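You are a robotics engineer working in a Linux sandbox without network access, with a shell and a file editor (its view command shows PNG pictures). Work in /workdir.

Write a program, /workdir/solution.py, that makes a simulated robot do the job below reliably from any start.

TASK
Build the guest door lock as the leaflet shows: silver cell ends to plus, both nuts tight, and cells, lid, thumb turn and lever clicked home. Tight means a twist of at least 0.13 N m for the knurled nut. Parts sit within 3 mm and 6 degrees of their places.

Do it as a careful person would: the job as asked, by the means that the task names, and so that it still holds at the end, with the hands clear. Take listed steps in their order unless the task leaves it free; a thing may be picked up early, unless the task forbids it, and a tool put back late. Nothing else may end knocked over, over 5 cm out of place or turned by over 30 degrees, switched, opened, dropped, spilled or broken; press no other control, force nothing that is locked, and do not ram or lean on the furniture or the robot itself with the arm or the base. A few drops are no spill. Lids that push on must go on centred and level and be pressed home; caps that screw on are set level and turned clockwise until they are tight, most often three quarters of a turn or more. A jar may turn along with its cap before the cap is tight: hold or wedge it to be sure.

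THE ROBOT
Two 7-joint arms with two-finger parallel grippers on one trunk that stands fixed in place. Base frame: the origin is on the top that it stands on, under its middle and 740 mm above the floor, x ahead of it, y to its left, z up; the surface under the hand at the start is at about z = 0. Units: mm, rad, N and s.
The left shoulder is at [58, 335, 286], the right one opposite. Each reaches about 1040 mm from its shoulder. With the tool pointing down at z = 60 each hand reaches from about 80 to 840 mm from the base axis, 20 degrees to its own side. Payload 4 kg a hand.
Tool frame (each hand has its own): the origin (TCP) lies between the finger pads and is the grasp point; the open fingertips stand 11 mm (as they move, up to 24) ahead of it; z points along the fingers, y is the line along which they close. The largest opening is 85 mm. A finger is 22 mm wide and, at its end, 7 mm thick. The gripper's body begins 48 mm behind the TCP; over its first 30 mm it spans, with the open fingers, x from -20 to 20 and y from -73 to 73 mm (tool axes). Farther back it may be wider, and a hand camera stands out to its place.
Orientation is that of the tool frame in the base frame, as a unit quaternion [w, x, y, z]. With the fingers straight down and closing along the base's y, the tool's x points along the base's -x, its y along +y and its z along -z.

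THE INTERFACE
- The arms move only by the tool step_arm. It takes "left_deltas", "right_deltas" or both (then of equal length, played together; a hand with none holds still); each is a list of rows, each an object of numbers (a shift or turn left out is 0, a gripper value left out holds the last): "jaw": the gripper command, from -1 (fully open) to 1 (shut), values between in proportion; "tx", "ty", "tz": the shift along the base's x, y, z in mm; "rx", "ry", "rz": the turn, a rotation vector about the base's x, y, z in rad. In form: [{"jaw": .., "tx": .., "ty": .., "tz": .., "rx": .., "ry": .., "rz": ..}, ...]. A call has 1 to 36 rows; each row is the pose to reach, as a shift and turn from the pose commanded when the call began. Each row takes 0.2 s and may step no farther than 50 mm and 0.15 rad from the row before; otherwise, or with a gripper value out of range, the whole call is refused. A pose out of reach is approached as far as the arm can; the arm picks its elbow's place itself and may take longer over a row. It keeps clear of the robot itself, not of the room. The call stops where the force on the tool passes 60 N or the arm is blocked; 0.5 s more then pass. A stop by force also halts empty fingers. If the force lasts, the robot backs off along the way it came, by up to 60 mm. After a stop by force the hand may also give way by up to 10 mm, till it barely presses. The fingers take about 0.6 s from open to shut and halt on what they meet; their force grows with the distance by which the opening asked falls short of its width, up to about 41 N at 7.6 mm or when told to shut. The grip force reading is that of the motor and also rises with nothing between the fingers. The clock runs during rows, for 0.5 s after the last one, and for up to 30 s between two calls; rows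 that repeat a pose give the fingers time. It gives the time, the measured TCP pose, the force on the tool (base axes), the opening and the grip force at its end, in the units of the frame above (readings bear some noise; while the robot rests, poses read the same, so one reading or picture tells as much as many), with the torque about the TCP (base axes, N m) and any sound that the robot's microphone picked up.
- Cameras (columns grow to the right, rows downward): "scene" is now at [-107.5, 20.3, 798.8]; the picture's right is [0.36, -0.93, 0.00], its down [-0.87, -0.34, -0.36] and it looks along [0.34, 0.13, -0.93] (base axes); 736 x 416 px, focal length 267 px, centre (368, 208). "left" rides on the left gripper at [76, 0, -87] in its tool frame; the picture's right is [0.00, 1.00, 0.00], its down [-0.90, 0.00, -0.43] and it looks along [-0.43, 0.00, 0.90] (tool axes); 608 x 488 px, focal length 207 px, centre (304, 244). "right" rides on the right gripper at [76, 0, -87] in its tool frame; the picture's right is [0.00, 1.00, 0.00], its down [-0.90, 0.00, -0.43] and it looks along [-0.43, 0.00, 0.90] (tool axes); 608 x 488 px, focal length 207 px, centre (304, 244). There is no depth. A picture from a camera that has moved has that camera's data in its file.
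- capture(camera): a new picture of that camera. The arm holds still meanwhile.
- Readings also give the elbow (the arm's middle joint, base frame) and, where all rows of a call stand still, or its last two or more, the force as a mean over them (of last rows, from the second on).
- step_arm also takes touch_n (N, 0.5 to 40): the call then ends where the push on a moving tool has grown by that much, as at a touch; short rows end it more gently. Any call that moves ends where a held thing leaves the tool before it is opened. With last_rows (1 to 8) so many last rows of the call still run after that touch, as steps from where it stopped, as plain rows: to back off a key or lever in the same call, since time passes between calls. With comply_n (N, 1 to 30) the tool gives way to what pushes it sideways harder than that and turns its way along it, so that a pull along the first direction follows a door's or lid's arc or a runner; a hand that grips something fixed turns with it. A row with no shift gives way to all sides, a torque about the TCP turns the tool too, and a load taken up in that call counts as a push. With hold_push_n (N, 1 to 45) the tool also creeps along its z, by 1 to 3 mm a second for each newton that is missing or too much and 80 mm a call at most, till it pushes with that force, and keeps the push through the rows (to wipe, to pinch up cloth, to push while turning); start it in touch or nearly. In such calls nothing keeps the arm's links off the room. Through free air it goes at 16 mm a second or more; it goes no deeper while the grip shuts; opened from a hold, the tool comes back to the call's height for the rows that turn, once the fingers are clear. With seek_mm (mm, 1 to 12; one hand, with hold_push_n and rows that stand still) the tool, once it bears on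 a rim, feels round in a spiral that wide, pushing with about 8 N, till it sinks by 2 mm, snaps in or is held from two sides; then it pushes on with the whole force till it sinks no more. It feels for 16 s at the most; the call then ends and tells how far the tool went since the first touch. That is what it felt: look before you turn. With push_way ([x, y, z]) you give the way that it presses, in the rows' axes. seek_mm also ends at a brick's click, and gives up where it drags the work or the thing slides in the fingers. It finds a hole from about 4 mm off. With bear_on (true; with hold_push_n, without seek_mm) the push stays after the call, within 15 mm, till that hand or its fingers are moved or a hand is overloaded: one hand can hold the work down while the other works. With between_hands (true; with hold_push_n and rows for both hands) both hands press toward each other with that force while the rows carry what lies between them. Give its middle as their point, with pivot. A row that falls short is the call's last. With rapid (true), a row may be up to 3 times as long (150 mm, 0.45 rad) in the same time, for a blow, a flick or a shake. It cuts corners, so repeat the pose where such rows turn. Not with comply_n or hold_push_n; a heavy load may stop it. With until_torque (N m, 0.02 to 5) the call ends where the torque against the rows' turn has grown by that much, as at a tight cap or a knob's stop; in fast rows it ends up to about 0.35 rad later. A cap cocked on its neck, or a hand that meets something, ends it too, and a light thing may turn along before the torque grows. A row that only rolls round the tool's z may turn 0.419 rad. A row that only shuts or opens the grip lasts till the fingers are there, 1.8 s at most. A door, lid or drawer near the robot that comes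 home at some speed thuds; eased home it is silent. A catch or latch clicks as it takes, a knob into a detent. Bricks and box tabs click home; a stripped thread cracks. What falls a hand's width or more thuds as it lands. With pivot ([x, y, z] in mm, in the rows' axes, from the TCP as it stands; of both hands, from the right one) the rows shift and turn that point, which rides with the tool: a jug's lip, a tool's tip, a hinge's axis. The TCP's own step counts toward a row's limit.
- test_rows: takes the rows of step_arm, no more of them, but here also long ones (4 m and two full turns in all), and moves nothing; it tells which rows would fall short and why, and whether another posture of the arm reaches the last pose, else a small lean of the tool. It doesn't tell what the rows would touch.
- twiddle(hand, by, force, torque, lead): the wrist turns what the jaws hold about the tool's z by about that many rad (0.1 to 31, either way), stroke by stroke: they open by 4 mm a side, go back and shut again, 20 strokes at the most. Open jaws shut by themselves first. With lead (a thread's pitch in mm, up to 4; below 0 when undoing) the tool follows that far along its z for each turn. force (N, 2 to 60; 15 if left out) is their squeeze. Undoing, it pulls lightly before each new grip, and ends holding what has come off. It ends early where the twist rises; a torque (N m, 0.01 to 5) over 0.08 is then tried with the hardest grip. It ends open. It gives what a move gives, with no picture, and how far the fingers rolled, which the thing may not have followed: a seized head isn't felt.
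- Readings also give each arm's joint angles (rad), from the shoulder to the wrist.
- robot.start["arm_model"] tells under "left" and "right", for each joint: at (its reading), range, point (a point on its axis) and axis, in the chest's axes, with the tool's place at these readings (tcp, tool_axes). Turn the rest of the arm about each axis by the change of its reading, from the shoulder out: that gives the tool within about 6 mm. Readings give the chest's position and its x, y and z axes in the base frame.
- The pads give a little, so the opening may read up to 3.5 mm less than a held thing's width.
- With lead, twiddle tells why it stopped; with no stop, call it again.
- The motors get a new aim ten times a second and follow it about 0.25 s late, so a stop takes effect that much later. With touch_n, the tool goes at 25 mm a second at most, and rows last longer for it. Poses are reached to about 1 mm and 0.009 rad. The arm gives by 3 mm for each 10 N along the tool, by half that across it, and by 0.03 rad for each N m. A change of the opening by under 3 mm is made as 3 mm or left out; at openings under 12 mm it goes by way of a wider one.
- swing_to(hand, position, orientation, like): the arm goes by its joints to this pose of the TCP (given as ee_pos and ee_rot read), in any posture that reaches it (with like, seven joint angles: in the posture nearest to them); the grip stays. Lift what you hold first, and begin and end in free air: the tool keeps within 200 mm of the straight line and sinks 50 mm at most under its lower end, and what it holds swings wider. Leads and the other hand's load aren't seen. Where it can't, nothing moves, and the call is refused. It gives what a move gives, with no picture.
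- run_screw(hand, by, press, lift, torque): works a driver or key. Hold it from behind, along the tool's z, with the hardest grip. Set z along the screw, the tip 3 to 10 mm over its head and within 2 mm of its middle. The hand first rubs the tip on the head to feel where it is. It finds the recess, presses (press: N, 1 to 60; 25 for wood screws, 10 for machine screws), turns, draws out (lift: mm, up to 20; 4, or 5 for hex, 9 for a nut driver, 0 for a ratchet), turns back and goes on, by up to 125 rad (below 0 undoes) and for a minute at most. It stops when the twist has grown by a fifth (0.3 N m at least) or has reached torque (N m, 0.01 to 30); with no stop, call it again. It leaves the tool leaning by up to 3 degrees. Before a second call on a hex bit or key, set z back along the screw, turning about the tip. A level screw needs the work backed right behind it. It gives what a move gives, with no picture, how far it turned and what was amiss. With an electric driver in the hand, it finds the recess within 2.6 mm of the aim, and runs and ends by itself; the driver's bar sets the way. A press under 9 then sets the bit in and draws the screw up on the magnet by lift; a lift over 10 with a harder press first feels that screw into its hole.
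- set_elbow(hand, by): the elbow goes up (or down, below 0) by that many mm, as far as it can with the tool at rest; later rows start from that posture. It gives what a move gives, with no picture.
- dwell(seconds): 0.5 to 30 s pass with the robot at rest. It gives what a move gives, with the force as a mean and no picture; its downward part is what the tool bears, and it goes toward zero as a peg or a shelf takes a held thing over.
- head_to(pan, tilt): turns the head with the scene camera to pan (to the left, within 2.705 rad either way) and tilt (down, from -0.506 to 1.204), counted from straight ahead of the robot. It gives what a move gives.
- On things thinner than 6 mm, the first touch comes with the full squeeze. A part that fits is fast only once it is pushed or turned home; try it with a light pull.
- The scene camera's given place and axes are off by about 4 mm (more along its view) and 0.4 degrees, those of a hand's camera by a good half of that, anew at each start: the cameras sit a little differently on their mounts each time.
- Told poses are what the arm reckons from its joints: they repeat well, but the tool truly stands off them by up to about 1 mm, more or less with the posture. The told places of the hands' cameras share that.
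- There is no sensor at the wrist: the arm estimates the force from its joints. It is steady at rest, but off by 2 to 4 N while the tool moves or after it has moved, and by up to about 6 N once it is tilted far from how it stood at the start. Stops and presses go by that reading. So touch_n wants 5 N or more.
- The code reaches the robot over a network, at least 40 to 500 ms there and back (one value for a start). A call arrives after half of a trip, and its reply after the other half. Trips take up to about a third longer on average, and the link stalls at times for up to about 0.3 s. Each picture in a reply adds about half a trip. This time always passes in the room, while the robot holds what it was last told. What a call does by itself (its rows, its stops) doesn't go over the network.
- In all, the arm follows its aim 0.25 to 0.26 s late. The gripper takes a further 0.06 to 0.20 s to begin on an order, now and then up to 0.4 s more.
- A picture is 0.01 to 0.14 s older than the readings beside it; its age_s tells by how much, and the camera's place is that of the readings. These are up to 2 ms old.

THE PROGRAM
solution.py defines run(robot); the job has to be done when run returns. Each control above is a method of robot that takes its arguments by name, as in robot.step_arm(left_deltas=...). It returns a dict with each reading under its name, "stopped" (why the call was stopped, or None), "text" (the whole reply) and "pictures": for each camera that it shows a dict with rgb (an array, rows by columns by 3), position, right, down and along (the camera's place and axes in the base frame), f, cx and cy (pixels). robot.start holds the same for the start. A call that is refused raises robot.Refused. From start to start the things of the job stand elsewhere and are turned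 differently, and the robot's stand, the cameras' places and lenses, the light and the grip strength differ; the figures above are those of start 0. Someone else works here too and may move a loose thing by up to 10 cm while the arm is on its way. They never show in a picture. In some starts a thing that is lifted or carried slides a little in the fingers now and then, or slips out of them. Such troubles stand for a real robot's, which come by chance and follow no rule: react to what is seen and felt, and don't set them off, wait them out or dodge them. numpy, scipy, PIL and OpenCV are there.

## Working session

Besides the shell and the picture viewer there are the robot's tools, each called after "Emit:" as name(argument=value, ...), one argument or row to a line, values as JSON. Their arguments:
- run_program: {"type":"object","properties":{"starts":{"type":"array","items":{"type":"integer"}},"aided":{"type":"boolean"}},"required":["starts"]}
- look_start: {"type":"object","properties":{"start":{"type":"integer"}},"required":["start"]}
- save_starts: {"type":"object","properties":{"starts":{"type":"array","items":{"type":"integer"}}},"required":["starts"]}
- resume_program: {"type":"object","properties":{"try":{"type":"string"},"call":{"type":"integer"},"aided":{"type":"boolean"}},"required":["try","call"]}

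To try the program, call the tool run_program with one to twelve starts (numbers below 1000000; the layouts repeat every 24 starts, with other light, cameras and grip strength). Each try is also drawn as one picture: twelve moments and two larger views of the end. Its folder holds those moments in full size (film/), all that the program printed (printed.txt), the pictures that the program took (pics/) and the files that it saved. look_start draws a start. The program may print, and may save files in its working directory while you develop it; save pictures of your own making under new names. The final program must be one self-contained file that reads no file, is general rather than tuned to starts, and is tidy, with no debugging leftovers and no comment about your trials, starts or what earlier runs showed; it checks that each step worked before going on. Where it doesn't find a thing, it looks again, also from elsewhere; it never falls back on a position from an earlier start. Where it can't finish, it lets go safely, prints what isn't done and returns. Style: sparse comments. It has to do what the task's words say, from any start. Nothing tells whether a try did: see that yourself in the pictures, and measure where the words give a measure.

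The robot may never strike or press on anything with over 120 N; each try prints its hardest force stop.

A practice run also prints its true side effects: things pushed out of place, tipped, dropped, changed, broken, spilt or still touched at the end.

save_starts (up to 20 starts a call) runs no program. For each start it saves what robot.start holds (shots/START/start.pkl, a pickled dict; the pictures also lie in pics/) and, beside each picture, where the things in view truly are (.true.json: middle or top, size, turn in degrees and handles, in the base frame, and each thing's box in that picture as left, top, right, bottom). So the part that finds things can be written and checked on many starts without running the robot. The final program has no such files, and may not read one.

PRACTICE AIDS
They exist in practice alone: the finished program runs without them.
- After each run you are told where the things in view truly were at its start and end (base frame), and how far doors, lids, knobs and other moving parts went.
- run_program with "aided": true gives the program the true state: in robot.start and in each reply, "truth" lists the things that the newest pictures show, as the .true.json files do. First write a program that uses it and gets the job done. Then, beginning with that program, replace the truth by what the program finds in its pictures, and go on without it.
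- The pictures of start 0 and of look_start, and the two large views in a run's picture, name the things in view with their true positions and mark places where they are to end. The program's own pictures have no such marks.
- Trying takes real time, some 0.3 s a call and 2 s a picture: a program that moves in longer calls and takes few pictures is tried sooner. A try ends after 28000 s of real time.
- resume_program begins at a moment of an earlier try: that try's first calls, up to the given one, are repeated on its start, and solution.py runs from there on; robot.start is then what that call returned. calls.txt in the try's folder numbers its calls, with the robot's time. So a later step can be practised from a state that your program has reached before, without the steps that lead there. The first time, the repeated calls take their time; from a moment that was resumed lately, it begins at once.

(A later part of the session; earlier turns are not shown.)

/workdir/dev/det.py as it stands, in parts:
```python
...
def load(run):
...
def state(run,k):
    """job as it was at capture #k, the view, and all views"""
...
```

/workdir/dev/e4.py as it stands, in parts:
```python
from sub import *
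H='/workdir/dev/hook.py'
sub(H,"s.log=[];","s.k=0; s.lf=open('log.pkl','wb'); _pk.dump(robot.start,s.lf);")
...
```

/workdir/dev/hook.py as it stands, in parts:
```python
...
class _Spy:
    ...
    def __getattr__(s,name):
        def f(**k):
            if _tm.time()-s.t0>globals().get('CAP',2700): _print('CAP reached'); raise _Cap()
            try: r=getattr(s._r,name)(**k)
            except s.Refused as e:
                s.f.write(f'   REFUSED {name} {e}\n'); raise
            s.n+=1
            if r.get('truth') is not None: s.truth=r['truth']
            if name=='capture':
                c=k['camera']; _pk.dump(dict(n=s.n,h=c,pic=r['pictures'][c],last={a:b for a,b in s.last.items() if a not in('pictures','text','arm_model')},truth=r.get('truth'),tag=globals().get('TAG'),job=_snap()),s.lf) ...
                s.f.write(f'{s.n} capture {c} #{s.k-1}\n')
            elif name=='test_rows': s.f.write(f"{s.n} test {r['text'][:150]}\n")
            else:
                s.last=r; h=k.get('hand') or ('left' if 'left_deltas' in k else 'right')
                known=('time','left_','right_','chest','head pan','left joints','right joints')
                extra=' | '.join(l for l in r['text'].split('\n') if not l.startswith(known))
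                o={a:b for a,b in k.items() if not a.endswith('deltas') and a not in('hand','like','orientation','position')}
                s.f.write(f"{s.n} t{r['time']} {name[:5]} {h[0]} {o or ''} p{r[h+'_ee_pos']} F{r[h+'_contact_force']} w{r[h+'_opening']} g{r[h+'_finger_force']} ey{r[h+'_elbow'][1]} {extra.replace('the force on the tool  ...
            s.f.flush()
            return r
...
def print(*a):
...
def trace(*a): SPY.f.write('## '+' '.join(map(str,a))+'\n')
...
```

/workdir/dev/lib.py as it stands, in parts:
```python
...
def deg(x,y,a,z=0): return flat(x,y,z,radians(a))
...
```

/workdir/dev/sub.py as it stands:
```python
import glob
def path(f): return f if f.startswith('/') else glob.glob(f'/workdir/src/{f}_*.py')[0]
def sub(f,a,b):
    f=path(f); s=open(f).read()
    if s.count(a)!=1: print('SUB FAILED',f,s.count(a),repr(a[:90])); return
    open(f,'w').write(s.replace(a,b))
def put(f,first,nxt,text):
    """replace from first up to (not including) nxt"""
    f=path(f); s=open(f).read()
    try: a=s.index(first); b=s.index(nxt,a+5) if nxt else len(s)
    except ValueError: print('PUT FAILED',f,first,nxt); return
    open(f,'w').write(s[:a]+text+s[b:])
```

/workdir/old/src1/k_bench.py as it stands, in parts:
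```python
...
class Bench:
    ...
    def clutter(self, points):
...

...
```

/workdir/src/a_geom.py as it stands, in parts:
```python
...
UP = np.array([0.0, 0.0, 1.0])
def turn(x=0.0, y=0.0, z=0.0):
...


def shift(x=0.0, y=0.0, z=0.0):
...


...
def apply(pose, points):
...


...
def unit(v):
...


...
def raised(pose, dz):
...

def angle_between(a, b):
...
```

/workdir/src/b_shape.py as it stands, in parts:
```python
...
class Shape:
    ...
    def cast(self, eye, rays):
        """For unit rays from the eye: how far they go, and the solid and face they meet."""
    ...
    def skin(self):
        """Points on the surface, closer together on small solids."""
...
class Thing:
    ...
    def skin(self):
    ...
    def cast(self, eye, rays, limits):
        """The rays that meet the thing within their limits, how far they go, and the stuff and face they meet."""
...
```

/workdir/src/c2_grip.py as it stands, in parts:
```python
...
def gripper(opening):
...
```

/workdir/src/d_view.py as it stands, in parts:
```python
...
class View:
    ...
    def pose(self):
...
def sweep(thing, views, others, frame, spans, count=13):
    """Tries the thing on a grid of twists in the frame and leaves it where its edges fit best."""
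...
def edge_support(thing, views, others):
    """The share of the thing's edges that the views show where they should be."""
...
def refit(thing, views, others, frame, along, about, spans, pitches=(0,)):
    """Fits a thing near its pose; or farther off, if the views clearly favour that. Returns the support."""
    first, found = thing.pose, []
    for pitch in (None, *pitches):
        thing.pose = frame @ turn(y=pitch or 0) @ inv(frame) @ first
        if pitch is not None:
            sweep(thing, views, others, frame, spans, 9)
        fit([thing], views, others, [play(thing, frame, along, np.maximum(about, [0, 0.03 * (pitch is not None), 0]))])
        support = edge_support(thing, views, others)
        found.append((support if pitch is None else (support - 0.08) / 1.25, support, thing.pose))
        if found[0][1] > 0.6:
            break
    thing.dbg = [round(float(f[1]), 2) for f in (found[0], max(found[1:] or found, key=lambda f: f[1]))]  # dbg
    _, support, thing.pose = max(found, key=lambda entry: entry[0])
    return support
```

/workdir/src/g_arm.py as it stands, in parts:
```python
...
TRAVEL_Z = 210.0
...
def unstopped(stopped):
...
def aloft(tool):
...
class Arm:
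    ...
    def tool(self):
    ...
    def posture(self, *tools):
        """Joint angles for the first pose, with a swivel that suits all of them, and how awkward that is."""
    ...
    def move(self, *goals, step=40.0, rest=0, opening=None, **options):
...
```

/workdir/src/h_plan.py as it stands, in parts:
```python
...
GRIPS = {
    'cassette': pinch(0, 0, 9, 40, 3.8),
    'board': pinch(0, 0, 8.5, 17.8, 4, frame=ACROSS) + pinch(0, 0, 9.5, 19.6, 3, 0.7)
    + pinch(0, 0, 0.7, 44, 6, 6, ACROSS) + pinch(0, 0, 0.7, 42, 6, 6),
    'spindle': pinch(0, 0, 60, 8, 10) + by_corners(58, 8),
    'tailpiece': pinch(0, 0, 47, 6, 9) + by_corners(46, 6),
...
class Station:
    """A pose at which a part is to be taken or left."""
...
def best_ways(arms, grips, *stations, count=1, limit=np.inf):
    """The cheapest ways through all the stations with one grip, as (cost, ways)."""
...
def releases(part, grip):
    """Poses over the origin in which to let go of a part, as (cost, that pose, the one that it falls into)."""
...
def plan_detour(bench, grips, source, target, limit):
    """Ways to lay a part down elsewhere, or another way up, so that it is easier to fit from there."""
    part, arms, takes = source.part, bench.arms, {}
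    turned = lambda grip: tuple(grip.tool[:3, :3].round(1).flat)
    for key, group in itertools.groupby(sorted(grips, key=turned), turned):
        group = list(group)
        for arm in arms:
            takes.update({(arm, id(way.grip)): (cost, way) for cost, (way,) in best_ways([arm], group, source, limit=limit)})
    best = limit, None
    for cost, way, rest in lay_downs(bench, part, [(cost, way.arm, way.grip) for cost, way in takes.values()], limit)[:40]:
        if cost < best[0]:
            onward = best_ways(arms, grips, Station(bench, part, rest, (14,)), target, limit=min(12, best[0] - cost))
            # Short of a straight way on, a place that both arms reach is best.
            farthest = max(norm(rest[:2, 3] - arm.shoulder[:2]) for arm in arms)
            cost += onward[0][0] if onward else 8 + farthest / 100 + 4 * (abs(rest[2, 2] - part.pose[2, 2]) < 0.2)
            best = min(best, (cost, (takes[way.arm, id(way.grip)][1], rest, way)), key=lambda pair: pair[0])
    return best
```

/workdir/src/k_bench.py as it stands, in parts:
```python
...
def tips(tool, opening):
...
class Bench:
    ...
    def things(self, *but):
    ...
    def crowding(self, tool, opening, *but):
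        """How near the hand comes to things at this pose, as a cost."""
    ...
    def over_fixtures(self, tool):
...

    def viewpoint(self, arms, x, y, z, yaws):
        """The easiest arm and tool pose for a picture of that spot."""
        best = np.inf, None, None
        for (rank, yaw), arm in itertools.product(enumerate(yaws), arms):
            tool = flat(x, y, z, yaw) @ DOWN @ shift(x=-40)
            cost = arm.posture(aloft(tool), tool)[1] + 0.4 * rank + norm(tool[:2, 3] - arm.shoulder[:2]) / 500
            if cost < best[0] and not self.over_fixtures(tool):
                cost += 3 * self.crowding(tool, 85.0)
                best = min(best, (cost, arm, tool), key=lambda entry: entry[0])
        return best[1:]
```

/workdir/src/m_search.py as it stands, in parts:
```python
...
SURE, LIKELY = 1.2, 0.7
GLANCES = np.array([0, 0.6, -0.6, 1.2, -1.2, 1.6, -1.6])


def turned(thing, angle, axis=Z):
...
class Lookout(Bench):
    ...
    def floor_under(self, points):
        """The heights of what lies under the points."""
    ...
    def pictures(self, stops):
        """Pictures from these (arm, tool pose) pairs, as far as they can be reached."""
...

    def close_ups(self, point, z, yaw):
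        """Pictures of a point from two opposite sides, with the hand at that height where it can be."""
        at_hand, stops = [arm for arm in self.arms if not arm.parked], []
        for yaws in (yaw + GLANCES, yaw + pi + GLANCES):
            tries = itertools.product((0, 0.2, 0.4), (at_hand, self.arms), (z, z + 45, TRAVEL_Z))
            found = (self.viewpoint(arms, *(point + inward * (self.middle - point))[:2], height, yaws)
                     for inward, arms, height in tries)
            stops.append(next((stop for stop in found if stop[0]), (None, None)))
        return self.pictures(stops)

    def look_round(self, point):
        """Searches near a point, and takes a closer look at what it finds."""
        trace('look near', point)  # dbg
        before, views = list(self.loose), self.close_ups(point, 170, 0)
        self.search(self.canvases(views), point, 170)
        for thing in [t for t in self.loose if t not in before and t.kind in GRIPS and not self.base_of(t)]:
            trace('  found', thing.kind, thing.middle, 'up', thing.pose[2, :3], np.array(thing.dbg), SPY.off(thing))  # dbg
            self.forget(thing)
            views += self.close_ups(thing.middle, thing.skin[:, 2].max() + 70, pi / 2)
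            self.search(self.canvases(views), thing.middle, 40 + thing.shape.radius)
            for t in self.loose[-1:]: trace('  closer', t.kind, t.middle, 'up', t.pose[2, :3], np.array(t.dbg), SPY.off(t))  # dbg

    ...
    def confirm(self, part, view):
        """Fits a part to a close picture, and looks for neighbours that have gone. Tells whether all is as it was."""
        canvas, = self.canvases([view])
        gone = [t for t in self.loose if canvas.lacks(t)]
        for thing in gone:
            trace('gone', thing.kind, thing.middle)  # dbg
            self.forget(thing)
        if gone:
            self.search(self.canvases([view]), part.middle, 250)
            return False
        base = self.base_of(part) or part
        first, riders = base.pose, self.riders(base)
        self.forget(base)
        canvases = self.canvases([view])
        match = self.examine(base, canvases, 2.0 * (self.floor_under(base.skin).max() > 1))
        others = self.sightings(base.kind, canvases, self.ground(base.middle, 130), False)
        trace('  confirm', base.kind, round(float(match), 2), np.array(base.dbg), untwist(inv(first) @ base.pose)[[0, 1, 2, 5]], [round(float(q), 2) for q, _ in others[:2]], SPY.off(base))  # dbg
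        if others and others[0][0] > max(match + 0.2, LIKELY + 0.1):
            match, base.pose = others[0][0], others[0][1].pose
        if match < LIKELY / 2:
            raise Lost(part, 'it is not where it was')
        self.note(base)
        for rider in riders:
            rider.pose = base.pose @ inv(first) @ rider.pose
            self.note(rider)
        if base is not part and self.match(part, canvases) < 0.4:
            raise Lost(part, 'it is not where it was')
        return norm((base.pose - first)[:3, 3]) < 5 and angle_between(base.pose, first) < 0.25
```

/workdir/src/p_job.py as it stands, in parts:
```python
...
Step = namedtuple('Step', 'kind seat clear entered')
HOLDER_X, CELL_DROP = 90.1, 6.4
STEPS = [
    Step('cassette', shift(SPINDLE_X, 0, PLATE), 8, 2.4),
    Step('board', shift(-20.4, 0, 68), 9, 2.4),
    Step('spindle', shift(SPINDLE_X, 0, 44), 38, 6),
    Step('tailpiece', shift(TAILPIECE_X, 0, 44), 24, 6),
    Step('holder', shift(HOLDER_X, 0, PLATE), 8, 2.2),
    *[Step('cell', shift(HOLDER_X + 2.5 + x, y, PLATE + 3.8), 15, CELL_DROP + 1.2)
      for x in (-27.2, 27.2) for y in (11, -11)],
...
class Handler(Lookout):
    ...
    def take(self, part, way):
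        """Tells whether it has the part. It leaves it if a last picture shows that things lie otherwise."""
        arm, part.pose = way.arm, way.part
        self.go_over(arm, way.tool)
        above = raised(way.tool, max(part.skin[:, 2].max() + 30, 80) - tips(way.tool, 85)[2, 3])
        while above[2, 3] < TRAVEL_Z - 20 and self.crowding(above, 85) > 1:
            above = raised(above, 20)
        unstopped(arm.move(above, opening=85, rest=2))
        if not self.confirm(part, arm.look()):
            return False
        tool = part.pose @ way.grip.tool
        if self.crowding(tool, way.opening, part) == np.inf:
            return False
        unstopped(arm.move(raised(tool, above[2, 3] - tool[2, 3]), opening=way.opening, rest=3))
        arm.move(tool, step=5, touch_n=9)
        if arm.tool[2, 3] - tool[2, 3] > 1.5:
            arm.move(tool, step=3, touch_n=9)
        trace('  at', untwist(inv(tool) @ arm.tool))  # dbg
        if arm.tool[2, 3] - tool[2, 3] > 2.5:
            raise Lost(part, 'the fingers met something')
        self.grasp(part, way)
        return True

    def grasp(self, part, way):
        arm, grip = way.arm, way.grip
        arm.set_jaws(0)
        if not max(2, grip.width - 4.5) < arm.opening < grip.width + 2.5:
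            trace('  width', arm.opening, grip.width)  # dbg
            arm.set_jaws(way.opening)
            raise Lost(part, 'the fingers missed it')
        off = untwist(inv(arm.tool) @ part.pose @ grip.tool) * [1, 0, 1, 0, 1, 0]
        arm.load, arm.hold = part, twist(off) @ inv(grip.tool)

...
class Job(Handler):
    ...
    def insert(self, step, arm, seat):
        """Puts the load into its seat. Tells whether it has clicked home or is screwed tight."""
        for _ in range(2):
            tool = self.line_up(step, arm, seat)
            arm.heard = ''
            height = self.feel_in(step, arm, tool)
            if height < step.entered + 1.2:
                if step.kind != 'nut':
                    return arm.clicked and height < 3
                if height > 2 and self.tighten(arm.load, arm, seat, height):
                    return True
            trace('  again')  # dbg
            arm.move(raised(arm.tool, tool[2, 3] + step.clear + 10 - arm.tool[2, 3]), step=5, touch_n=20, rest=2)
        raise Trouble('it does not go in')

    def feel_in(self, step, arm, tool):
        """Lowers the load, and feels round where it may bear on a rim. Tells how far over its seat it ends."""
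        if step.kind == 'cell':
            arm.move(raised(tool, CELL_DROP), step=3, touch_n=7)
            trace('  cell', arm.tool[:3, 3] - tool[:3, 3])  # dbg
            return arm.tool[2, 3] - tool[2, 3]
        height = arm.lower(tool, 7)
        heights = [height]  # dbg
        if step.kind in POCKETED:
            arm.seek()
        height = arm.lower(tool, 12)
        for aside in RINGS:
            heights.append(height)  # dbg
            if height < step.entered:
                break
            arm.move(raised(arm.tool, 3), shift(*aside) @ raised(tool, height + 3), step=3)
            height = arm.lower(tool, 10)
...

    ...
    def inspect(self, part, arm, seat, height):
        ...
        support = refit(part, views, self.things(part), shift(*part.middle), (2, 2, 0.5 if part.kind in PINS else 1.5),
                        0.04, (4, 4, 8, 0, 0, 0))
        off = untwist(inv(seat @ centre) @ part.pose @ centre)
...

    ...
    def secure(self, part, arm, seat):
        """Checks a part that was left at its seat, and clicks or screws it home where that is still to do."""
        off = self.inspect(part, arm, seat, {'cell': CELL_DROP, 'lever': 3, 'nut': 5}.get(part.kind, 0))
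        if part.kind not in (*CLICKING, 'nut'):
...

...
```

```bash
cd /workdir; python3 - <<'EOF'
import glob,re,numpy as np
num=lambda s:[float(x) for x in re.findall(r'-?\d+\.?\d*(?:e-?\d+)?',s)]
n=0
for f in sorted(glob.glob('runs/02[013]_start*/trace.txt')):
    L=[l[2:].strip() for l in open(f) if l.startswith('##') and 'joints' not in l]; k=None
    for i,l in enumerate(L):
        if l.startswith('plan'): k=l.split()[1]; n+=1
        if l.startswith('in hand'):
            c=np.array(num(l)[:6])
            if np.linalg.norm(c*[1,1,1,.5,.5,0])>3:
                print(f[5:17],k,'|',' | '.join(re.sub(r' +',' ',re.sub(r'yaw\S+|z\[.*?\]','',x))[:95] for x in L[i:i+3] if not x.startswith(('plan','click','at'))))
print(n)
EOF
```

```text
020_start72/ cell | in hand [-2.53 -0.23 3.85 0.05 -0.47 -0.33] [0.65, 0.67] TRUE[0.3 2.2 4.4] tilt1  | in hand [-0.09 -0. 0.15 0. -0.2 -0.04] [0.75, 0.69] TRUE[0.2 1.9 4.3] tilt1  | cell [ 0.05 -0.29 7.53]
020_start72/ thumb | in hand [ -0.85 0.02 1.8 -0.02 -11.29 0.02] [0.4, 0.46] TRUE[-0. 0.4 1.6] tilt0  | in hand [-0.03 0.03 0.22 0.04 0.02 -0.01] [0.51, 0.46] TRUE[-0.3 0.1 1.8] tilt11  | heights [3.87 3.47] [0.52 0.19] [-0.9 -0.5 1.1]
020_start72/ lever | in hand [ -9.43 -0.08 5.73 -0.07 -10.31 -0.97] [0.11, 0.15] TRUE[-13.2 -2.2 -21. ] tilt53  | lever: it does not sit in the fingers as it should | look near lever [470.4 107.5 11.3]
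020_start72/ lever | in hand [ 0.54 0.32 8.11 0.14 -11.7 0.71] [0.08, 0.19] TRUE[-18. 2.7 -16.4] tilt47  | lever: it does not sit in the fingers as it should | look near lever [473.76 107.5 22.17]
020_start72/ lever | in hand [ 1.88 0.27 -7.58 0.35 6.85 -0.21] [0.21, 0.24] TRUE[-16.4 -1. -38.5] tilt51  | lever: it does not sit in the fingers as it should | look near lever [481.03 8.97 11.39]
020_start73/ spindle | in hand [-4.6 -0.36 7.22 -0.03 8.28 0.01] [0.74, 0.75] TRUE[ 0.5 -0.7 8. ] tilt2  | in hand [ 3.48 -0.02 4.53 0.01 -11.44 -0.01] [0.66, 0.76] TRUE[ 3.9 -0.5 10.6] tilt8  | in hand [ 0.09 -0.05 -0.08 -0.05 -0. -0.01] [0.75, 0.7] TRUE[ 1.9 -1. 12.1] tilt4 
020_start73/ spindle | in hand [ 3.48 -0.02 4.53 0.01 -11.44 -0.01] [0.66, 0.76] TRUE[ 3.9 -0.5 10.6] tilt8  | in hand [ 0.09 -0.05 -0.08 -0.05 -0. -0.01] [0.75, 0.7] TRUE[ 1.9 -1. 12.1] tilt4  | heights [25.07 25.07 8.97] [1.18 4.24] [-0.5 1.9 1.8]
020_start73/ spindle | in hand [-2.89 -0.04 3.94 -0.21 6.1 -0.02] [0.7, 0.71] TRUE[-0.7 -0.8 16.8] tilt2  | in hand [ 0. 0.04 0.16 0.07 -1.51 -0.01] [0.63, 0.62] TRUE[ 1.9 -0.8 16.5] tilt4  | heights [ 19.4 19.4 -11.6] [-0.09 1.17] [-1.6 -1.2 4.4]
020_start73/ cell | in hand [-1.81 0.34 3.13 -0.08 1.45 -0.38] [0.51, 0.57] TRUE[-0.1 -3.4 4.2] tilt60  | in hand [ 0.12 -0.07 -0.15 0.01 0.1 -0.31] [0.59, 0.53] TRUE[ 0.8 -2.9 3.9] tilt60  | cell [ 0.37 -0.67 8.43]
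020_start73/ lever | in hand [ 0.51 -0.02 7.34 0.01 12.45 0.1 ] [0.26, 0.34] TRUE[-1.2 -0.6 6. ] tilt16  | in hand [-1.88 0.09 -6.07 -0.01 2.95 -0.3 ] [0.46, 0.54] TRUE[-0.7 -0.7 1.6] tilt4  | in hand [-0.24 0.04 0.38 0.12 0.62 0.06] [0.63, 0.57] TRUE[-1.1 -0.6 2.1] tilt1 
020_start73/ lever | in hand [-1.88 0.09 -6.07 -0.01 2.95 -0.3 ] [0.46, 0.54] TRUE[-0.7 -0.7 1.6] tilt4  | in hand [-0.24 0.04 0.38 0.12 0.62 0.06] [0.63, 0.57] TRUE[-1.1 -0.6 2.1] tilt1  | heights [0.98 0.88] [0.65 0.08] [ 3.1 1.1 -2.4]
020_start73/ lever | in hand [ 5.17 0.02 -3.2 0.06 -5.71 0.32] [0.07, 0.1] TRUE[-45. -49.9 -7.5] tilt74  | lever: it does not sit in the fingers as it should | look near lever [483.88 12.5 22.64]
020_start73/ lever | in hand [-3.43 -0.19 3.79 -0.07 -2.49 0.28] [0.48, 0.57] TRUE[ 4. -0.7 9. ] tilt1  | in hand [-0.44 -0.02 0.4 -0.08 0.08 0.02] [0.63, 0.58] TRUE[ 5. -0.5 9. ] tilt2  | heights [14.54 14.14 11.94] [7.39 1.69] [5.2 1.4 1. ]
020_start73/ lever | in hand [ 2.11 0.11 8.61 0.08 -11.78 0.64] [0.05, 0.1] TRUE[-9.6 0.7 -9.6] tilt44  | lever: it does not sit in the fingers as it should | look near lever [483.28 12.46 20.69]
020_start74/ cell | in hand [-3.18 0.18 3.37 -0.04 0.81 0.62] [0.6, 0.65] TRUE[-0.3 1.7 3.6] tilt1  | in hand [-0.02 0.02 0.08 -0. -0.17 0.11] [0.69, 0.63] TRUE[-0.3 1.3 3.9] tilt1  | cell [-0.24 -0.33 7.99]
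020_start74/ cell | in hand [-3.63 -0.19 3.29 0.04 0.06 -0.49] [0.54, 0.62] TRUE[0.9 1.2 3.3] tilt0  | in hand [-0.23 0.03 0.3 -0.01 -0.16 -0. ] [0.71, 0.65] TRUE[0.9 1.4 3.6] tilt0  | cell [-0.26 0.22 7.48]
020_start74/ cell | in hand [-3.74 0.16 3.59 -0.03 0.71 0.15] [0.56, 0.58] TRUE[0.5 1.9 3.9] tilt0  | in hand [ 0.18 0.1 -0.54 -0.01 1.13 0.2 ] [0.66, 0.6] TRUE[-0.2 1.6 3.1] tilt1  | cell [-0.4 -0.53 8.1 ]
020_start74/ lever | in hand [ 5.3 -0.05 -4.02 -0.05 9.69 0.48] [0.08, 0.1] TRUE[ -6.6 10.4 -25.2] tilt40  | lever: it does not sit in the fingers as it should | look near lever [338.79 -52.5 22.26]
020_start74/ lever | in hand [ 7.87 0. -0.66 -0.15 -1.59 -0.02] [0.2, 0.21] TRUE[ 3.3 -7.7 -2.5] tilt17  | lever: it does not sit in the fingers as it should | look near lever [330.47 -54.59 11.68]
020_start74/ lever | in hand [ 1.33 0.1 6.51 -0.02 -9.35 -0.14] [0.07, 0.07] TRUE[-29.9 26. -24.4] tilt59  | lever: it does not sit in the fingers as it should | look near lever [338.41 -51.59 22.27]
020_start74/ lever | in hand [ 6.89 0.03 -6.28 -0.02 8.8 0.19] [0.1, 0.11] TRUE[-17.9 0.9 -39.2] tilt58  | lever: it does not sit in the fingers as it should | look near lever [181.58 48.42 22.28]
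020_start75/ lever | in hand [-6.87 -0. 0.79 0.33 -1.6 -0.22] [0.58, 0.65] TRUE[ 2.1 -0.3 1.1] tilt46  | seen by taker 0.5054835333647815 [ 3.63 -5.35 -1.52 0.02 -0. 0.03] TRUE[ 0.2 1.4 -0. ] tilt45  | in hand [ 0.86 0.08 6.62 0.1 -11.35 0.62] [0.07, 0.19] TRUE[-18. 3.1 -19. ] tilt49 
020_start75/ lever | in hand [ 0.86 0.08 6.62 0.1 -11.35 0.62] [0.07, 0.19] TRUE[-18. 3.1 -19. ] tilt49  | lever: it does not sit in the fingers as it should | look near lever [483.78 -2.5 22.22]
020_start75/ lever | in hand [ 0.68 -0.08 0.43 -0.09 11.24 0.02] [0.26, 0.33] TRUE[-1. -2.4 -9.3] tilt1  | in hand [ 0.02 -0.21 0.22 -0.15 0.79 0.1 ] [0.37, 0.3] TRUE[-2.8 -2.1 -9.1] tilt12  | heights [28.64 28.44 27.84] [1.07 2.92] [-0.2 0.9 1.1]
020_start75/ lever | in hand [-7.88 0.27 -8.65 0.18 -2.69 -0.08] [0.06, 0.07] TRUE[-2.3 -9.1 14. ] tilt6  | lever: it does not sit in the fingers as it should | look near lever [486.11 -2.59 33.59]
020_start75/ lever | in hand [ 5.95 -0.08 -6.42 0.14 12.05 -0.35] [0.11, 0.13] TRUE[ -4.5 0.2 -26.9] tilt40  | lever: it does not sit in the fingers as it should | look near lever [453.44 98.44 22.37]
020_start75/ lever | in hand [-0.26 0. -0.68 0.02 10.65 -0.27] [0.44, 0.65] TRUE[ 0.7 0.6 -4.2] tilt16  | lever: it has slid too far in the fingers | look near lever [155.26 7.47 34.07]
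020_start76/ thumb | in hand [-0.4 0.01 0.15 0.01 -6.29 -0.01] [0.42, 0.45] TRUE[-0.1 0.1 0.4] tilt0  | in hand [ 0.11 -0.04 -0. -0.02 -0.34 -0.01] [0.47, 0.4] TRUE[-0.1 -0.7 0.5] tilt6  | heights [2.69 2.49] [-0.03 0.02] [ 0. -0.4 4.8]
020_start76/ lever | in hand [-2.75 0.07 -3.08 0.04 3.52 -0.06] [0.57, 0.66] TRUE[1.4 0.5 1.1] tilt45  | seen by taker 0.5460299451189687 [-1.5 -1.78 -1.71 0. -0. -0.05] TRUE[0.9 1.5 1.2] tilt45  | in hand [-3.07 0. 5.04 -0.09 -7.38 0.21] [0.19, 0.44] TRUE[2.9 0.1 2.5] tilt14 
020_start76/ lever | in hand [-3.07 0. 5.04 -0.09 -7.38 0.21] [0.19, 0.44] TRUE[2.9 0.1 2.5] tilt14  | in hand [-0.21 -0.03 0.19 0.02 0.1 0.04] [0.51, 0.46] TRUE[2.5 0.2 2.7] tilt7  | heights [ 3.81 -5.09] [-1.2 0.99] [-5.5 1.6 0.5]
020_start77/ tailpiece | in hand [-2.72 0.22 0.5 -0.3 -5.5 -0. ] [0.41, 0.65] TRUE[ 1.3 -0.5 -0.2] tilt3  | in hand [ 0.02 0.01 0.11 0.03 0.43 -0.01] [0.68, 0.62] TRUE[ 0.5 -0.7 -0.5] tilt3  | heights [1.46 1.46] [-0.3 0.31] [0.7 0.4 2. ]
020_start78/ holder | in hand [ 4.06 0.22 -1.28 0.01 12.2 0.22] [0.16, 0.19] TRUE[-0. 5.3 -0.7] tilt16  | holder: it does not sit in the fingers as it should | look near holder [ 482.5 -246.96 6.91]
020_start78/ cell | in hand [-3.53 0.17 3.77 -0.04 -0.11 0.43] [0.56, 0.61] TRUE[-0.5 1.4 3.5] tilt0  | in hand [-0.21 -0.08 0.34 0.02 -0.25 0.08] [0.7, 0.63] TRUE[0.4 1.8 4.7] tilt0  | cell [-0.72 0.04 7.43]
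020_start78/ cell | in hand [-3.55 0.11 3.84 -0.03 -0.69 0.43] [0.53, 0.62] TRUE[-0.1 1.6 4.3] tilt1  | in hand [-0.16 0.03 0.2 -0.01 -0.11 0.19] [0.65, 0.59] TRUE[-0.1 1.8 4.6] tilt2  | cell [ 0.48 -0.1 7.56]
020_start78/ thumb | in hand [-1.81 0. 5.41 0. 1.64 -0. ] [0.36, 0.45] TRUE[0.3 1. 5.1] tilt1  | in hand [-0.07 0.01 0.28 -0. -0.2 0. ] [0.62, 0.27] TRUE[0.2 1.3 5.7] tilt2  | heights [-3.1 -4.8] [ 0.1 -0.52] [ 0.9 -2.6 -2.2]
020_start78/ lever | in hand [-4.57 -0.07 4.41 -0.14 -4.81 -0.29] [0.44, 0.59] TRUE[ 5.9 -0.3 8.7] tilt3  | in hand [-0.42 -0.07 0.35 -0.15 0.03 0.05] [0.65, 0.59] TRUE[ 5.3 -0.8 9.4] tilt2  | heights [13.83 13.63 8.03] [0.05 3.95] [ 1.2 -1.9 -3.1]
020_start80/ cell | in hand [-3.23 0.25 4.37 -0.1 1.3 -0.1 ] [0.52, 0.55] TRUE[0.7 1.7 3.2] tilt1  | in hand [-0.04 0.16 0.2 -0.01 -0.71 0.12] [0.61, 0.55] TRUE[0.5 2. 3.2] tilt0  | cell [-0.19 -0.2 9.72]
020_start80/ cell | in hand [ 1.39 -0.08 -0.2 -0.04 11.47 -0.13] [0.17, 0.39] TRUE[ 0.7 -5.1 -2.3] tilt59  | in hand [ 1.78 0.04 -3.85 -0.07 10.3 -0.11] [0.46, 0.47] TRUE[ 0.5 -9.6 -4.6] tilt58  | cell: it has slid too far in the fingers
020_start80/ cell | in hand [ 1.78 0.04 -3.85 -0.07 10.3 -0.11] [0.46, 0.47] TRUE[ 0.5 -9.6 -4.6] tilt58  | cell: it has slid too far in the fingers | cell: it slipped out
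020_start81/ cell | in hand [-3.51 -0.12 3.38 0.02 -0.26 0.14] [0.69, 0.7] TRUE[-0.3 2.1 3.4] tilt1  | in hand [-0.08 0. 0.13 -0. -0.07 -0.04] [0.75, 0.69] TRUE[-0.2 1.8 4. ] tilt1  | cell [0.18 0.34 7.9 ]
020_start82/ tailpiece | in hand [-4.14 0.1 -1.41 -0.09 11.71 -0.04] [0.39, 0.43] TRUE[-0.2 -1. -0.7] tilt0  | in hand [ 2.71 -0.07 6.38 0.08 -8.77 -0.01] [0.41, 0.41] TRUE[-0.6 -0.4 4. ] tilt11  | in hand [-5.42 0.04 1.2 -0.07 11.87 -0.01] [0.41, 0.45] TRUE[-0. -0.9 6. ] tilt3 
020_start82/ tailpiece | in hand [ 2.71 -0.07 6.38 0.08 -8.77 -0.01] [0.41, 0.41] TRUE[-0.6 -0.4 4. ] tilt11  | in hand [-5.42 0.04 1.2 -0.07 11.87 -0.01] [0.41, 0.45] TRUE[-0. -0.9 6. ] tilt3  | heights [14. 13.9 6.7] [ 1.03 -4.01] [-0.4 1. 2.4]
020_start82/ tailpiece | in hand [-5.42 0.04 1.2 -0.07 11.87 -0.01] [0.41, 0.45] TRUE[-0. -0.9 6. ] tilt3  | heights [14. 13.9 6.7] [ 1.03 -4.01] [-0.4 1. 2.4] | seated [-1.08 -0.52 -0.76 -0.54 -0.71 0.68] support 0.63 TRUE[-0.1 0.9 0.7] tilt0 
020_start82/ nut | in hand [-4.19 0.05 2.29 -0. -1.88 -0.55] [0.28, 0.32] TRUE[1.9 3.6 4. ] tilt90  | in hand [ 0.16 0.04 0.3 -0.01 0.02 -2.74] [0.42, 0.36] TRUE[1.4 2.8 4.7] tilt90  | heights [6.21 6.21] [ 0.4 -0.2] [-2.1 -0.1 3.3]
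020_start83/ tailpiece | in hand [-1.52 -0.06 3.77 0.18 -0.43 -0. ] [0.53, 0.58] TRUE[-0.8 -0.1 2.5] tilt1  | in hand [-0.08 -0.01 0.18 0.03 -0.03 0.01] [0.65, 0.6] TRUE[ 0.1 -0.4 2.7] tilt1  | heights [-1.17 -1.17] [0.59 0.57] [-0.4 -1.5 -1.1]
020_start83/ cell | in hand [-4.23 -0.22 5.76 0.07 -2.43 -0.14] [0.52, 0.59] TRUE[0.2 2.1 5.7] tilt0  | in hand [-0.03 -0.02 0.06 0.02 -0.02 -0.24] [0.6, 0.53] TRUE[0.6 1.7 6.3] tilt3  | cell [0.04 0.37 7.57]
020_start83/ cover | in hand [-1.14 -0.24 -6.89 -0. -6.65 0.13] [0.44, 0.5] TRUE[-0.6 -1.3 -7.9] tilt0  | in hand [-0.06 0. -0.14 0.07 -0.05 -0.04] [0.52, 0.46] TRUE[ 0. -2.7 -8.6] tilt7  | heights [9.88 7.88 5.78] [0.54 3.04] [-0.9 -0.4 -1.4]
020_start83/ cover | in hand [ 0.67 0.21 5.1 0. -1.19 0.01] [0.33, 0.65] TRUE[-0.4 0. 0.5] tilt0  | in hand [ 0. 0.03 -0.05 0.1 -0.14 -0.04] [0.72, 0.66] TRUE[-0.3 -0.7 0.8] tilt0  | heights [1.26 1.16] [0.21 0.44] [-2. 1.4 -0.7]
020_start83/ nut | in hand [-5.07 -0.05 4.91 -0.01 5.57 0.4 ] [0.45, 0.5] TRUE[ 2.9 -1.6 5.1] tilt0  | in hand [-0.08 -0.01 0.12 0.02 -0.31 0.67] [0.55, 0.48] TRUE[ 3.5 -2.5 5.2] tilt5  | heights [4.5 4.4] [-0.14 -0.13] [-1.8 0.4 0.5]
021_start170 nut | in hand [ 0.34 0.27 4.87 -0.12 -6.18 0. ] [0.13, 0.5] TRUE[0.6 0.3 0. ] tilt2  | in hand [ 0.15 0. -0.24 -0.05 0.03 -0. ] [0.49, 0.5] TRUE[ 1.1 -0.1 -0. ] tilt6  | heights [7.12 6.32] [-0.85 -0.79] [-0.2 0.6 1.5]
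021_start170 nut | in hand [-0.3 -0.06 -5.1 -0. 7.92 -0. ] [0.19, 0.62] TRUE[ 0.4 -0.3 1.4] tilt0  | in hand [ 0.07 -0.08 -0.1 -0.01 -0.01 -0. ] [0.63, 0.63] TRUE[-0.2 -0.5 1.2] tilt8  | nut: the arm falls short
021_start170 nut | in hand [ 0.02 0.04 -7.51 0.05 8.2 -0. ] [0.35, 0.58] TRUE[-0.1 0.1 -2. ] tilt0  | in hand [ 0.02 -0.1 -0.05 0.01 0.02 -0.01] [0.58, 0.6] TRUE[ 0.1 -0.4 -1.3] tilt8  | nut: the arm falls short
021_start170 nut | in hand [ 0. -0. -5.14 0.01 -7.55 0. ] [0.3, 0.62] TRUE[-0.5 -0.5 0.7] tilt0  | in hand [ 0.09 -0.12 -0.2 0.01 0.01 0.01] [0.61, 0.61] TRUE[-0.5 -0.7 0.2] tilt7  | nut: the arm falls short
021_start170 nut | in hand [ 0.68 -0.02 -7.42 0. 7.71 -0. ] [0.17, 0.62] TRUE[ 0.2 -0.5 0.1] tilt0  | in hand [ 0.09 -0.06 -0.08 -0.02 0. -0. ] [0.61, 0.61] TRUE[ 0. -0.1 0.2] tilt7  | nut: stopped in row 2 (right hand): the force on the tool passed its limit at 60 N (the reading
021_start170 nut | in hand [ 0.27 0.08 -7.27 0.01 9.84 0. ] [0.32, 0.54] TRUE[-0.6 0. -0.6] tilt0  | in hand [-0.1 0.09 0.13 0.02 -0.01 0. ] [0.54, 0.54] TRUE[-1. -0.5 -0.9] tilt10  | nut: the arm falls short
021_start170 nut | in hand [ 0.15 0. -5.28 0.02 -8.54 0. ] [0.18, 0.43] TRUE[-0.1 0.8 0.3] tilt1  | in hand [ 0.1 0.06 -0.34 0. 0.04 -0. ] [0.52, 0.55] TRUE[ 0.3 -0.1 -0.2] tilt9  | nut: the arm falls short
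021_start170 nut | in hand [-0.02 -0.23 -5.25 -0. -9.78 0.01] [0.2, 0.44] TRUE[-0.4 -0.1 1.5] tilt0  | in hand [ 0.12 0.05 -0.2 -0.04 0.04 -0. ] [0.41, 0.42] TRUE[-0.5 -0.1 1. ] tilt10  | nut: the arm falls short
021_start170 nut | in hand [ 0.29 0.03 -5.14 -0.02 7.85 0. ] [0.15, 0.62] TRUE[-0.4 -0.7 1. ] tilt0  | in hand [ 0.02 0.03 0.01 0.01 0. -0. ] [0.61, 0.61] TRUE[-0.3 0.5 0.9] tilt8  | nut: the arm falls short
021_start174 nut | in hand [ 0.34 0.14 5.07 -0.04 12.64 -0.02] [0.08, 0.42] TRUE[ 0. -3.2 5.7] tilt3  | in hand [-0.07 -0.01 -0.15 0. -0.02 0. ] [0.59, 0.62] TRUE[ 2.3 -3.2 5.1] tilt7  | nut: the arm falls short
021_start177 lever | in hand [ 0.35 0.1 10.92 -0.02 -8.06 0.05] [0.32, 0.72] TRUE[3.7 0.1 9.8] tilt3  | in hand [-0.2 -0.01 0.51 0.02 -0.13 0.03] [0.73, 0.73] TRUE[ 3.4 0.3 10.4] tilt5  | heights [24.43 23.63 23.93 23.83 23.83 -5.17] [-1.85 0.54] [ 1.2 1.2 -5.4]
021_start179 cover | in hand [-1.26 -0.12 -5.19 -0.04 -5.05 0.02] [0.46, 0.67] TRUE[ 0.2 -1.4 -7. ] tilt0  | in hand [ 0. -0.03 0.07 -0.03 -0.04 -0.03] [0.63, 0.63] TRUE[ 0.3 -1.6 -6.8] tilt5  | heights [5.33 4.23 5.33 5.43 6.83 8.33 5.43 6.53 6.93 6.83 6.73 4.03 4.03 4.73 5.13 6.83] [0.91
021_start179 nut | in hand [ 0.16 -0. -5.21 -0. -27.55 -0. ] [0.14, 0.5] TRUE[-0.6 4.3 -2.9] tilt1  | in hand [ 0.35 0.08 7.25 -0.01 30.05 -0. ] [0.44, 0.71] TRUE[ 0.4 -0.9 2.4] tilt28  | in hand [-0.04 -0.06 0.12 0. -0. 0. ] [0.63, 0.63] TRUE[ 0.4 -1.7 2.4] tilt2 
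021_start179 nut | in hand [ 0.35 0.08 7.25 -0.01 30.05 -0. ] [0.44, 0.71] TRUE[ 0.4 -0.9 2.4] tilt28  | in hand [-0.04 -0.06 0.12 0. -0. 0. ] [0.63, 0.63] TRUE[ 0.4 -1.7 2.4] tilt2  | heights [3.83 3.83] [-0.41 1.08] [-0.8 -0.9 0.7]
023_start218 cover | in hand [ -4.7 0.2 2.58 0.06 -29.5 0.02] [0.23, 0.38] TRUE[ 0.2 -0.1 -11.9] tilt4  | in hand [ 1.89 -0.18 -3.72 0.2 20.55 -0.14] [0.2, 0.75] TRUE[0.2 0.4 1.1] tilt19  | in hand [ 0.01 0. 0.08 0.11 0.05 -0.02] [0.77, 0.77] TRUE[-0.1 0. 0.6] tilt0 
023_start218 cover | in hand [ 1.89 -0.18 -3.72 0.2 20.55 -0.14] [0.2, 0.75] TRUE[0.2 0.4 1.1] tilt19  | in hand [ 0.01 0. 0.08 0.11 0.05 -0.02] [0.77, 0.77] TRUE[-0.1 0. 0.6] tilt0  | heights [ 0.47 -1.53] [-0.71 1.02] [2.7 1. 0. ]
023_start218 lever | in hand [-0.84 -0.03 7.78 0. 1.01 0.34] [0.36, 0.62] TRUE[-0.8 0.1 2.7] tilt1  | in hand [ 0.07 -0.12 -0.08 0.05 0. 0.29] [0.62, 0.62] TRUE[-0.7 0.2 2.2] tilt0  | heights [ 0.1 -0.1] [0.61 0.16] [ 0.8 -0.4 -1.9]
023_start222 holder | in hand [-0.17 0.04 2.38 0.28 15.12 0.29] [0.26, 0.42] TRUE[0.1 0.3 4. ] tilt12  | in hand [ 0.26 0.06 -0.53 -0.15 -0.68 -0.05] [0.43, 0.44] TRUE[ 0.2 -0.1 3.3] tilt4  | heights [0.19 0.79] [-5.96 5.87] [ 1.2 -2.1 3.4]
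023_start226 board | in hand [-2.93 -0.13 2.84 -1.43 16.14 0.55] [0.34, 0.6] TRUE[-0.1 -1.3 1.3] tilt18  | in hand [-0.21 -0.04 0.08 -0.91 0.12 -0.01] [0.63, 0.63] TRUE[-0.4 -1.5 0.4] tilt2  | heights [-0.27 -1.37] [0.93 0.69] [-1.2 1.2 -0.5]
577
```

```bash
cd /workdir; cp -r src old/src6; python3 - <<'EOF'
import sys; sys.path.insert(0,'dev')
from sub import *
sub('/workdir/dev/hook.py',"if _tm.time()-s.t0>globals().get('CAP',2700):","if s.last['time']>globals().get('CAP',2500) or _tm.time()-s.t0>4500:")
# cells may be let go a little higher
sub('p',"HOLDER_X, CELL_DROP = 90.1, 6.4","HOLDER_X, ON_CLIPS, CELL_DROP = 90.1, 6.4, 8.0")
sub('p',"15, CELL_DROP + 1.2)","15, CELL_DROP + 0.4)")
sub('p',"""            arm.move(raised(tool, CELL_DROP), step=3, touch_n=7)
""","""            releases = [raised(tool, height) for height in np.linspace(ON_CLIPS, CELL_DROP, 5)]
            arm.move(next((t for t in releases if self.crowding(t, 18, arm.load) < np.inf), releases[-1]), step=3, touch_n=7)
""")
sub('p',"{'cell': CELL_DROP,","{'cell': ON_CLIPS,")
# drift after the seek
sub('p',"""            if height < step.entered + 1.2:
""","""            if height < step.entered + 1.2 and norm((arm.tool - tool)[:2, 3]) < 5:
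""")
sub('p',"0.04, (4, 4, 8, 0, 0, 0))","0.04, (9, 9, 7, 0, 0, 0.09 * (part.shape.radius > 40)))")
sub('d',"sweep(thing, views, others, frame, spans, 9)","sweep(thing, views, others, frame, spans, 11)")
# what a camera would see
sub('k',"""    def viewpoint(self, arms, x, y, z, yaws):
        \"\"\"The easiest arm and tool pose for a picture of that spot.\"\"\"
""","""    def shown(self, arm, tool, points):
        \"\"\"The share of the points that the hand's camera would see from that pose.\"\"\"
        camera = tool @ arm.camera.pose
        local, eye = apply(inv(camera), points), camera[:3, 3]
        seen = (np.abs(local[:, :2]) < local[:, 2:] * [1.25, 1.0]).all(1)
        for thing in [self.body, self.door, Thing('hand', tool, gripper(85.0)), *self.fitted]:
            seen[thing.cast(eye, unit(points - eye), norm(local, axis=1) - 3)[0]] = False
        return seen.mean()

    def viewpoint(self, arms, x, y, z, yaws, points=None):
        \"\"\"The easiest arm and tool pose over that spot for a picture, of the points if there are any.\"\"\"
""")
sub('k',"""            cost = arm.posture(aloft(tool), tool)[1] + 0.4 * rank + norm(tool[:2, 3] - arm.shoulder[:2]) / 500
            if cost < best[0] and not self.over_fixtures(tool):
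""","""            cost = arm.posture(aloft(tool), tool)[1] + 0.4 * rank + norm(tool[:2, 3] - arm.shoulder[:2]) / 500
            if cost < best[0] and not self.over_fixtures(tool) and (points is None or self.shown(arm, tool, points) > 0.7):
""")
put('m',"    def close_ups(","    def look_round(",'''    def close_ups(self, point, z, yaw):
        """Pictures of a point from two sides, with the hand over it and at that height where it can be."""
        at_hand, stops = [arm for arm in self.arms if not arm.parked], []
        points = point + 10 * np.array([0 * X, X, Y, -X, -Y])
        points[:, 2] = self.floor_under(points).max(initial=0) * (self.floor_under(points)[0] > 0) + 6
        for yaws in (yaw + GLANCES, yaw + pi + GLANCES):
            tries = itertools.product(ASIDES, (at_hand, self.arms), (z, z + 45, TRAVEL_Z))
            found = (self.viewpoint(arms, *(point + aside)[:2], height, yaws, points) for aside, arms, height in tries)
            stops.append(next((stop for stop in found if stop[0]), (None, None)))
        return self.pictures(stops)

''')
sub('m',"GLANCES = np.array([0, 0.6, -0.6, 1.2, -1.2, 1.6, -1.6])\n","GLANCES = np.array([0, 0.6, -0.6, 1.2, -1.2, 1.6, -1.6])\nASIDES = [0 * X] + [apply(turn(z=k * pi / 4), far * X) for far in (70, 140, 230) for k in (0, 1, -1, 2, -2, 3, -3, 4)]\n")
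sub('m',"""        if match < LIKELY / 2:
""","""        if max(match, edge_support(base, [view], self.things())) < LIKELY / 2:
""")
put('p',"        above = raised(way.tool, max(part.skin","        if not self.confirm(",'''        above = raised(way.tool, max(part.skin[:, 2].max() + 30, 80) - tips(way.tool, 85)[2, 3])
        while above[2, 3] < TRAVEL_Z - 20 and self.crowding(above, 85) > 1:
            above = raised(above, 20)
        unstopped(arm.move(raised(self.vantage(arm, above, part), 0), opening=85, rest=2))
''')
sub('p',"raised(self.vantage(arm, above, part), 0)","self.vantage(arm, above, part)")
sub('p',"""    def grasp(self, part, way):""","""    def vantage(self, arm, above, part):
        \"\"\"A pose near that one from which the camera sees the part, even behind the door.\"\"\"
        def fault(tool):
            hidden = 1 - self.shown(arm, tool, part.skin[::5])
            return min(9, arm.posture(aloft(tool), tool)[1] / 5 + self.crowding(tool, 85)) + 10 * hidden

        if self.shown(arm, above, part.skin[::5]) > 0.8:
            return above
        back = -unit(above[:3, 0] * [1, 1, 0])
        return min((shift(*step * back + rise * UP) @ above for step in (0, 40, 80, 120) for rise in (0, 40)), key=fault)

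    def grasp(self, part, way):""")
sub('h',"""        if cost < best[0]:
            onward =""","""        if cost < best[0] and (norm((rest - part.pose)[:2, 3]) > 40 or angle_between(rest, part.pose) > 0.3):
            onward =""")
EOF
sed -n '/def close_ups/,/return self.pictures/p' src/m_search.py
cat > dev/grid.py <<'EOF'
from det import *
import time
run='023_start227'; b,v=state(run,20); b.reading=_D0=load(run)['start']; b.clutter[:]=0; b.fixtures[:]=False
for a in b.arms: a.parked=False; a.load=None
for dx in (195,245,295,345):
  for dy in (100,0,-100,-200,-250,-300,-350,-400):
    b.door=Thing('door',deg(dx,dy,-90)); b.fitted=[]; b.loose=[]; row=[]
    for s in STEPS:
        cell=s.kind=='cell'; seat=b.door.pose@s.seat; p=Thing(s.kind,seat)
        T=Station(b,p,raised(seat,CELL_DROP*cell),(4 if cell else 5,),0.1 if s.kind=='nut' else 0.9)
        w=best_ways(b.arms,GRIPS[s.kind],T)
        row.append('%s%s%.0f'%(s.kind[:3],w[0][1][0].arm.side[0].upper(),w[0][0]) if w else s.kind[:3]+'!!!')
        b.fitted.append(p)
    print(dx,dy,' '.join(row))
EOF
cd dev; export OMP_NUM_THREADS=1; time python3 grid.py
```

```text
    def close_ups(self, point, z, yaw):
        """Pictures of a point from two sides, with the hand over it and at that height where it can be."""
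        at_hand, stops = [arm for arm in self.arms if not arm.parked], []
        points = point + 10 * np.array([0 * X, X, Y, -X, -Y])
        points[:, 2] = self.floor_under(points).max(initial=0) * (self.floor_under(points)[0] > 0) + 6
        for yaws in (yaw + GLANCES, yaw + pi + GLANCES):
            tries = itertools.product(ASIDES, (at_hand, self.arms), (z, z + 45, TRAVEL_Z))
            found = (self.viewpoint(arms, *(point + aside)[:2], height, yaws, points) for aside, arms, height in tries)
            stops.append(next((stop for stop in found if stop[0]), (None, None)))
        return self.pictures(stops)
195 100 casR2 boaR2 spiR0 taiR0 holL2 celL1 celL2 celL1 celL2 covR1 nutR1 nutL1 lidL1 thuR1 levR0
195 0 casL2 boaL2 spiL0 taiL0 holR2 celR1 celR2 celL1 celL2 covL1 nutR1 nutL1 lidR1 thuL1 levL0
195 -100 casL2 boaR2 spiL0 taiR0 holL2 celL1 celL2 celL1 celL2 covR1 nutL1 nutL1 lidL1 thuR1 levL0
195 -200 casR2 boaL2 spiR0 taiL0 holL3 celL1 celL3 celL2 celL9 covL1 nutR1 nutL1 lidL2 thuL1 levR0
195 -250 casL2 boaL2 spiL0 taiL0 holL4 celL2 celL6 celL3 celR9 covL1 nutR1 nutL1 lidL3 thuL1 levL0
195 -300 casL2 boaL2 spiL0 taiL0 holL5 celL3 celR9 celL3 celL6 covL1 nutL1 nutL2 lidL3 thuL1 levL0
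195 -350 casL2 boaL3 spiL0 taiL1 holR4 celL3 celL6 celR2 celR5 covL2 nutL1 nut!!! lidR3 thuL2 levL0
195 -400 casL3 boaL3 spiL1 taiL2 holR4 celR2 celR5 celR1 celR3 covL3 nutL1 nut!!! lidR2 thuL3 levL1
245 100 casR2 boaL1 spiR0 taiR0 holL2 celL1 celL2 celL1 celL2 covR1 nutR1 nutL1 lidL1 thuL1 levR0
245 0 casL2 boaL2 spiL0 taiL0 holR2 celR1 celR2 celR1 celR2 covL1 nutR1 nutL1 lidR1 thuL1 levR0
245 -100 casL2 boaR2 spiL0 taiR0 holL2 celL1 celL2 celL1 celL2 covR1 nutL1 nutL1 lidL1 thuR1 levL0
245 -200 casR2 boaL2 spiL0 taiL0 holL2 celL1 celL2 celL2 celL3 covR1 nutR1 nutL1 lidL1 thuR1 levL0
245 -250 casL2 boaL2 spiL0 taiL0 holL4 celL1 celL3 celL2 celL4 covL1 nutL1 nutL1 lidL2 thuL1 levL0
245 -300 casL2 boaL2 spiL0 taiL0 holL4 celL2 celL4 celR1 celR5 covL1 nutL1 nutL2 lidL2 thuL1 levL0
245 -350 casL2 boaL2 spiL0 taiL0 holR3 celR2 celR5 celR1 celR3 covL1 nutL1 nut!!! lidR2 thuL1 levL0
245 -400 casL2 boaL2 spiL0 taiL1 holR2 celR1 celR3 celR1 celR2 covL1 nutL1 nutR4 lidR1 thuL2 levL1
295 100 casL2 boaL1 spiR0 taiR0 holL2 celL1 celL2 celL1 celL2 covL1 nutR1 nutR1 lidL1 thuL1 levR0
295 0 casL2 boaL1 spiR0 taiR0 holR2 celR1 celR2 celR1 celR2 covL1 nutR1 nutL1 lidR1 thuL1 levR0
295 -100 casL2 boaR1 spiL0 taiL0 holR1 celR1 celR2 celR1 celL2 covR1 nutR1 nutL1 lidR1 thuR1 levL0
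295 -200 casR2 boaR1 spiL0 taiL0 holL2 celR1 celL2 celR1 celR3 covR1 nutL1 nutR1 lidL1 thuR1 levL0
295 -250 casR2 boaL2 spiL0 taiL0 holR2 celR1 celR3 celR1 celR3 covR1 nutL1 nutL1 lidR2 thuR1 levL0
295 -300 casR2 boaR2 spiL0 taiL0 holR2 celR1 celR3 celR0 celR2 covL1 nutL1 nutR2 lidR1 thuR1 levL0
295 -350 casL2 boaL2 spiL0 taiL1 holR1 celR0 celR2 celR0 celR2 covL1 nutR1 nutR1 lidR1 thuL2 levL0
295 -400 casL2 boaR2 spiL1 taiR1 holR1 celR0 celR2 celR0 celR2 covR1 nutL1 nutR1 lidR1 thuR1 levR0
345 100 casL2 boaL1 spiR0 taiR0 holL2 celL1 celL2 celL1 celL2 covL1 nutR1 nutR1 lidL1 thuL1 levR0
345 0 casL2 boaL1 spiR0 taiR0 holR2 celR1 celR2 celR1 celR2 covL1 nutR1 nutL1 lidR1 thuL1 levR0
345 -100 casL2 boaR1 spiL0 taiL0 holR1 celR1 celR2 celR1 celR2 covR1 nutR1 nutL1 lidR1 thuR1 levL0
345 -200 casR2 boaR1 spiL0 taiL0 holR1 celR1 celR2 celR1 celR2 covR1 nutL1 nutL1 lidR1 thuR1 levL0
345 -250 casR2 boaR1 spiL0 taiL0 holR1 celR1 celR2 celR1 celR2 covR1 nutL1 nutR1 lidR1 thuR1 levL0
345 -300 casR2 boaR1 spiL0 taiL0 holR1 celR1 celR2 celR0 celR2 covR1 nutL1 nutR1 lidR1 thuR1 levL0
345 -350 casR2 boaR1 spiL0 taiR0 holR1 celR0 celR2 celR0 celR2 covR1 nutL1 nutR1 lidR1 thuR1 levL0
345 -400 casR2 boaR1 spiR0 taiR0 holR1 celR0 celR2 celR0 celR2 covR1 nutR1 nutR1 lidR1 thuR1 levR0
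real	2m37.443s
user	2m36.640s
sys	0m0.157s
```

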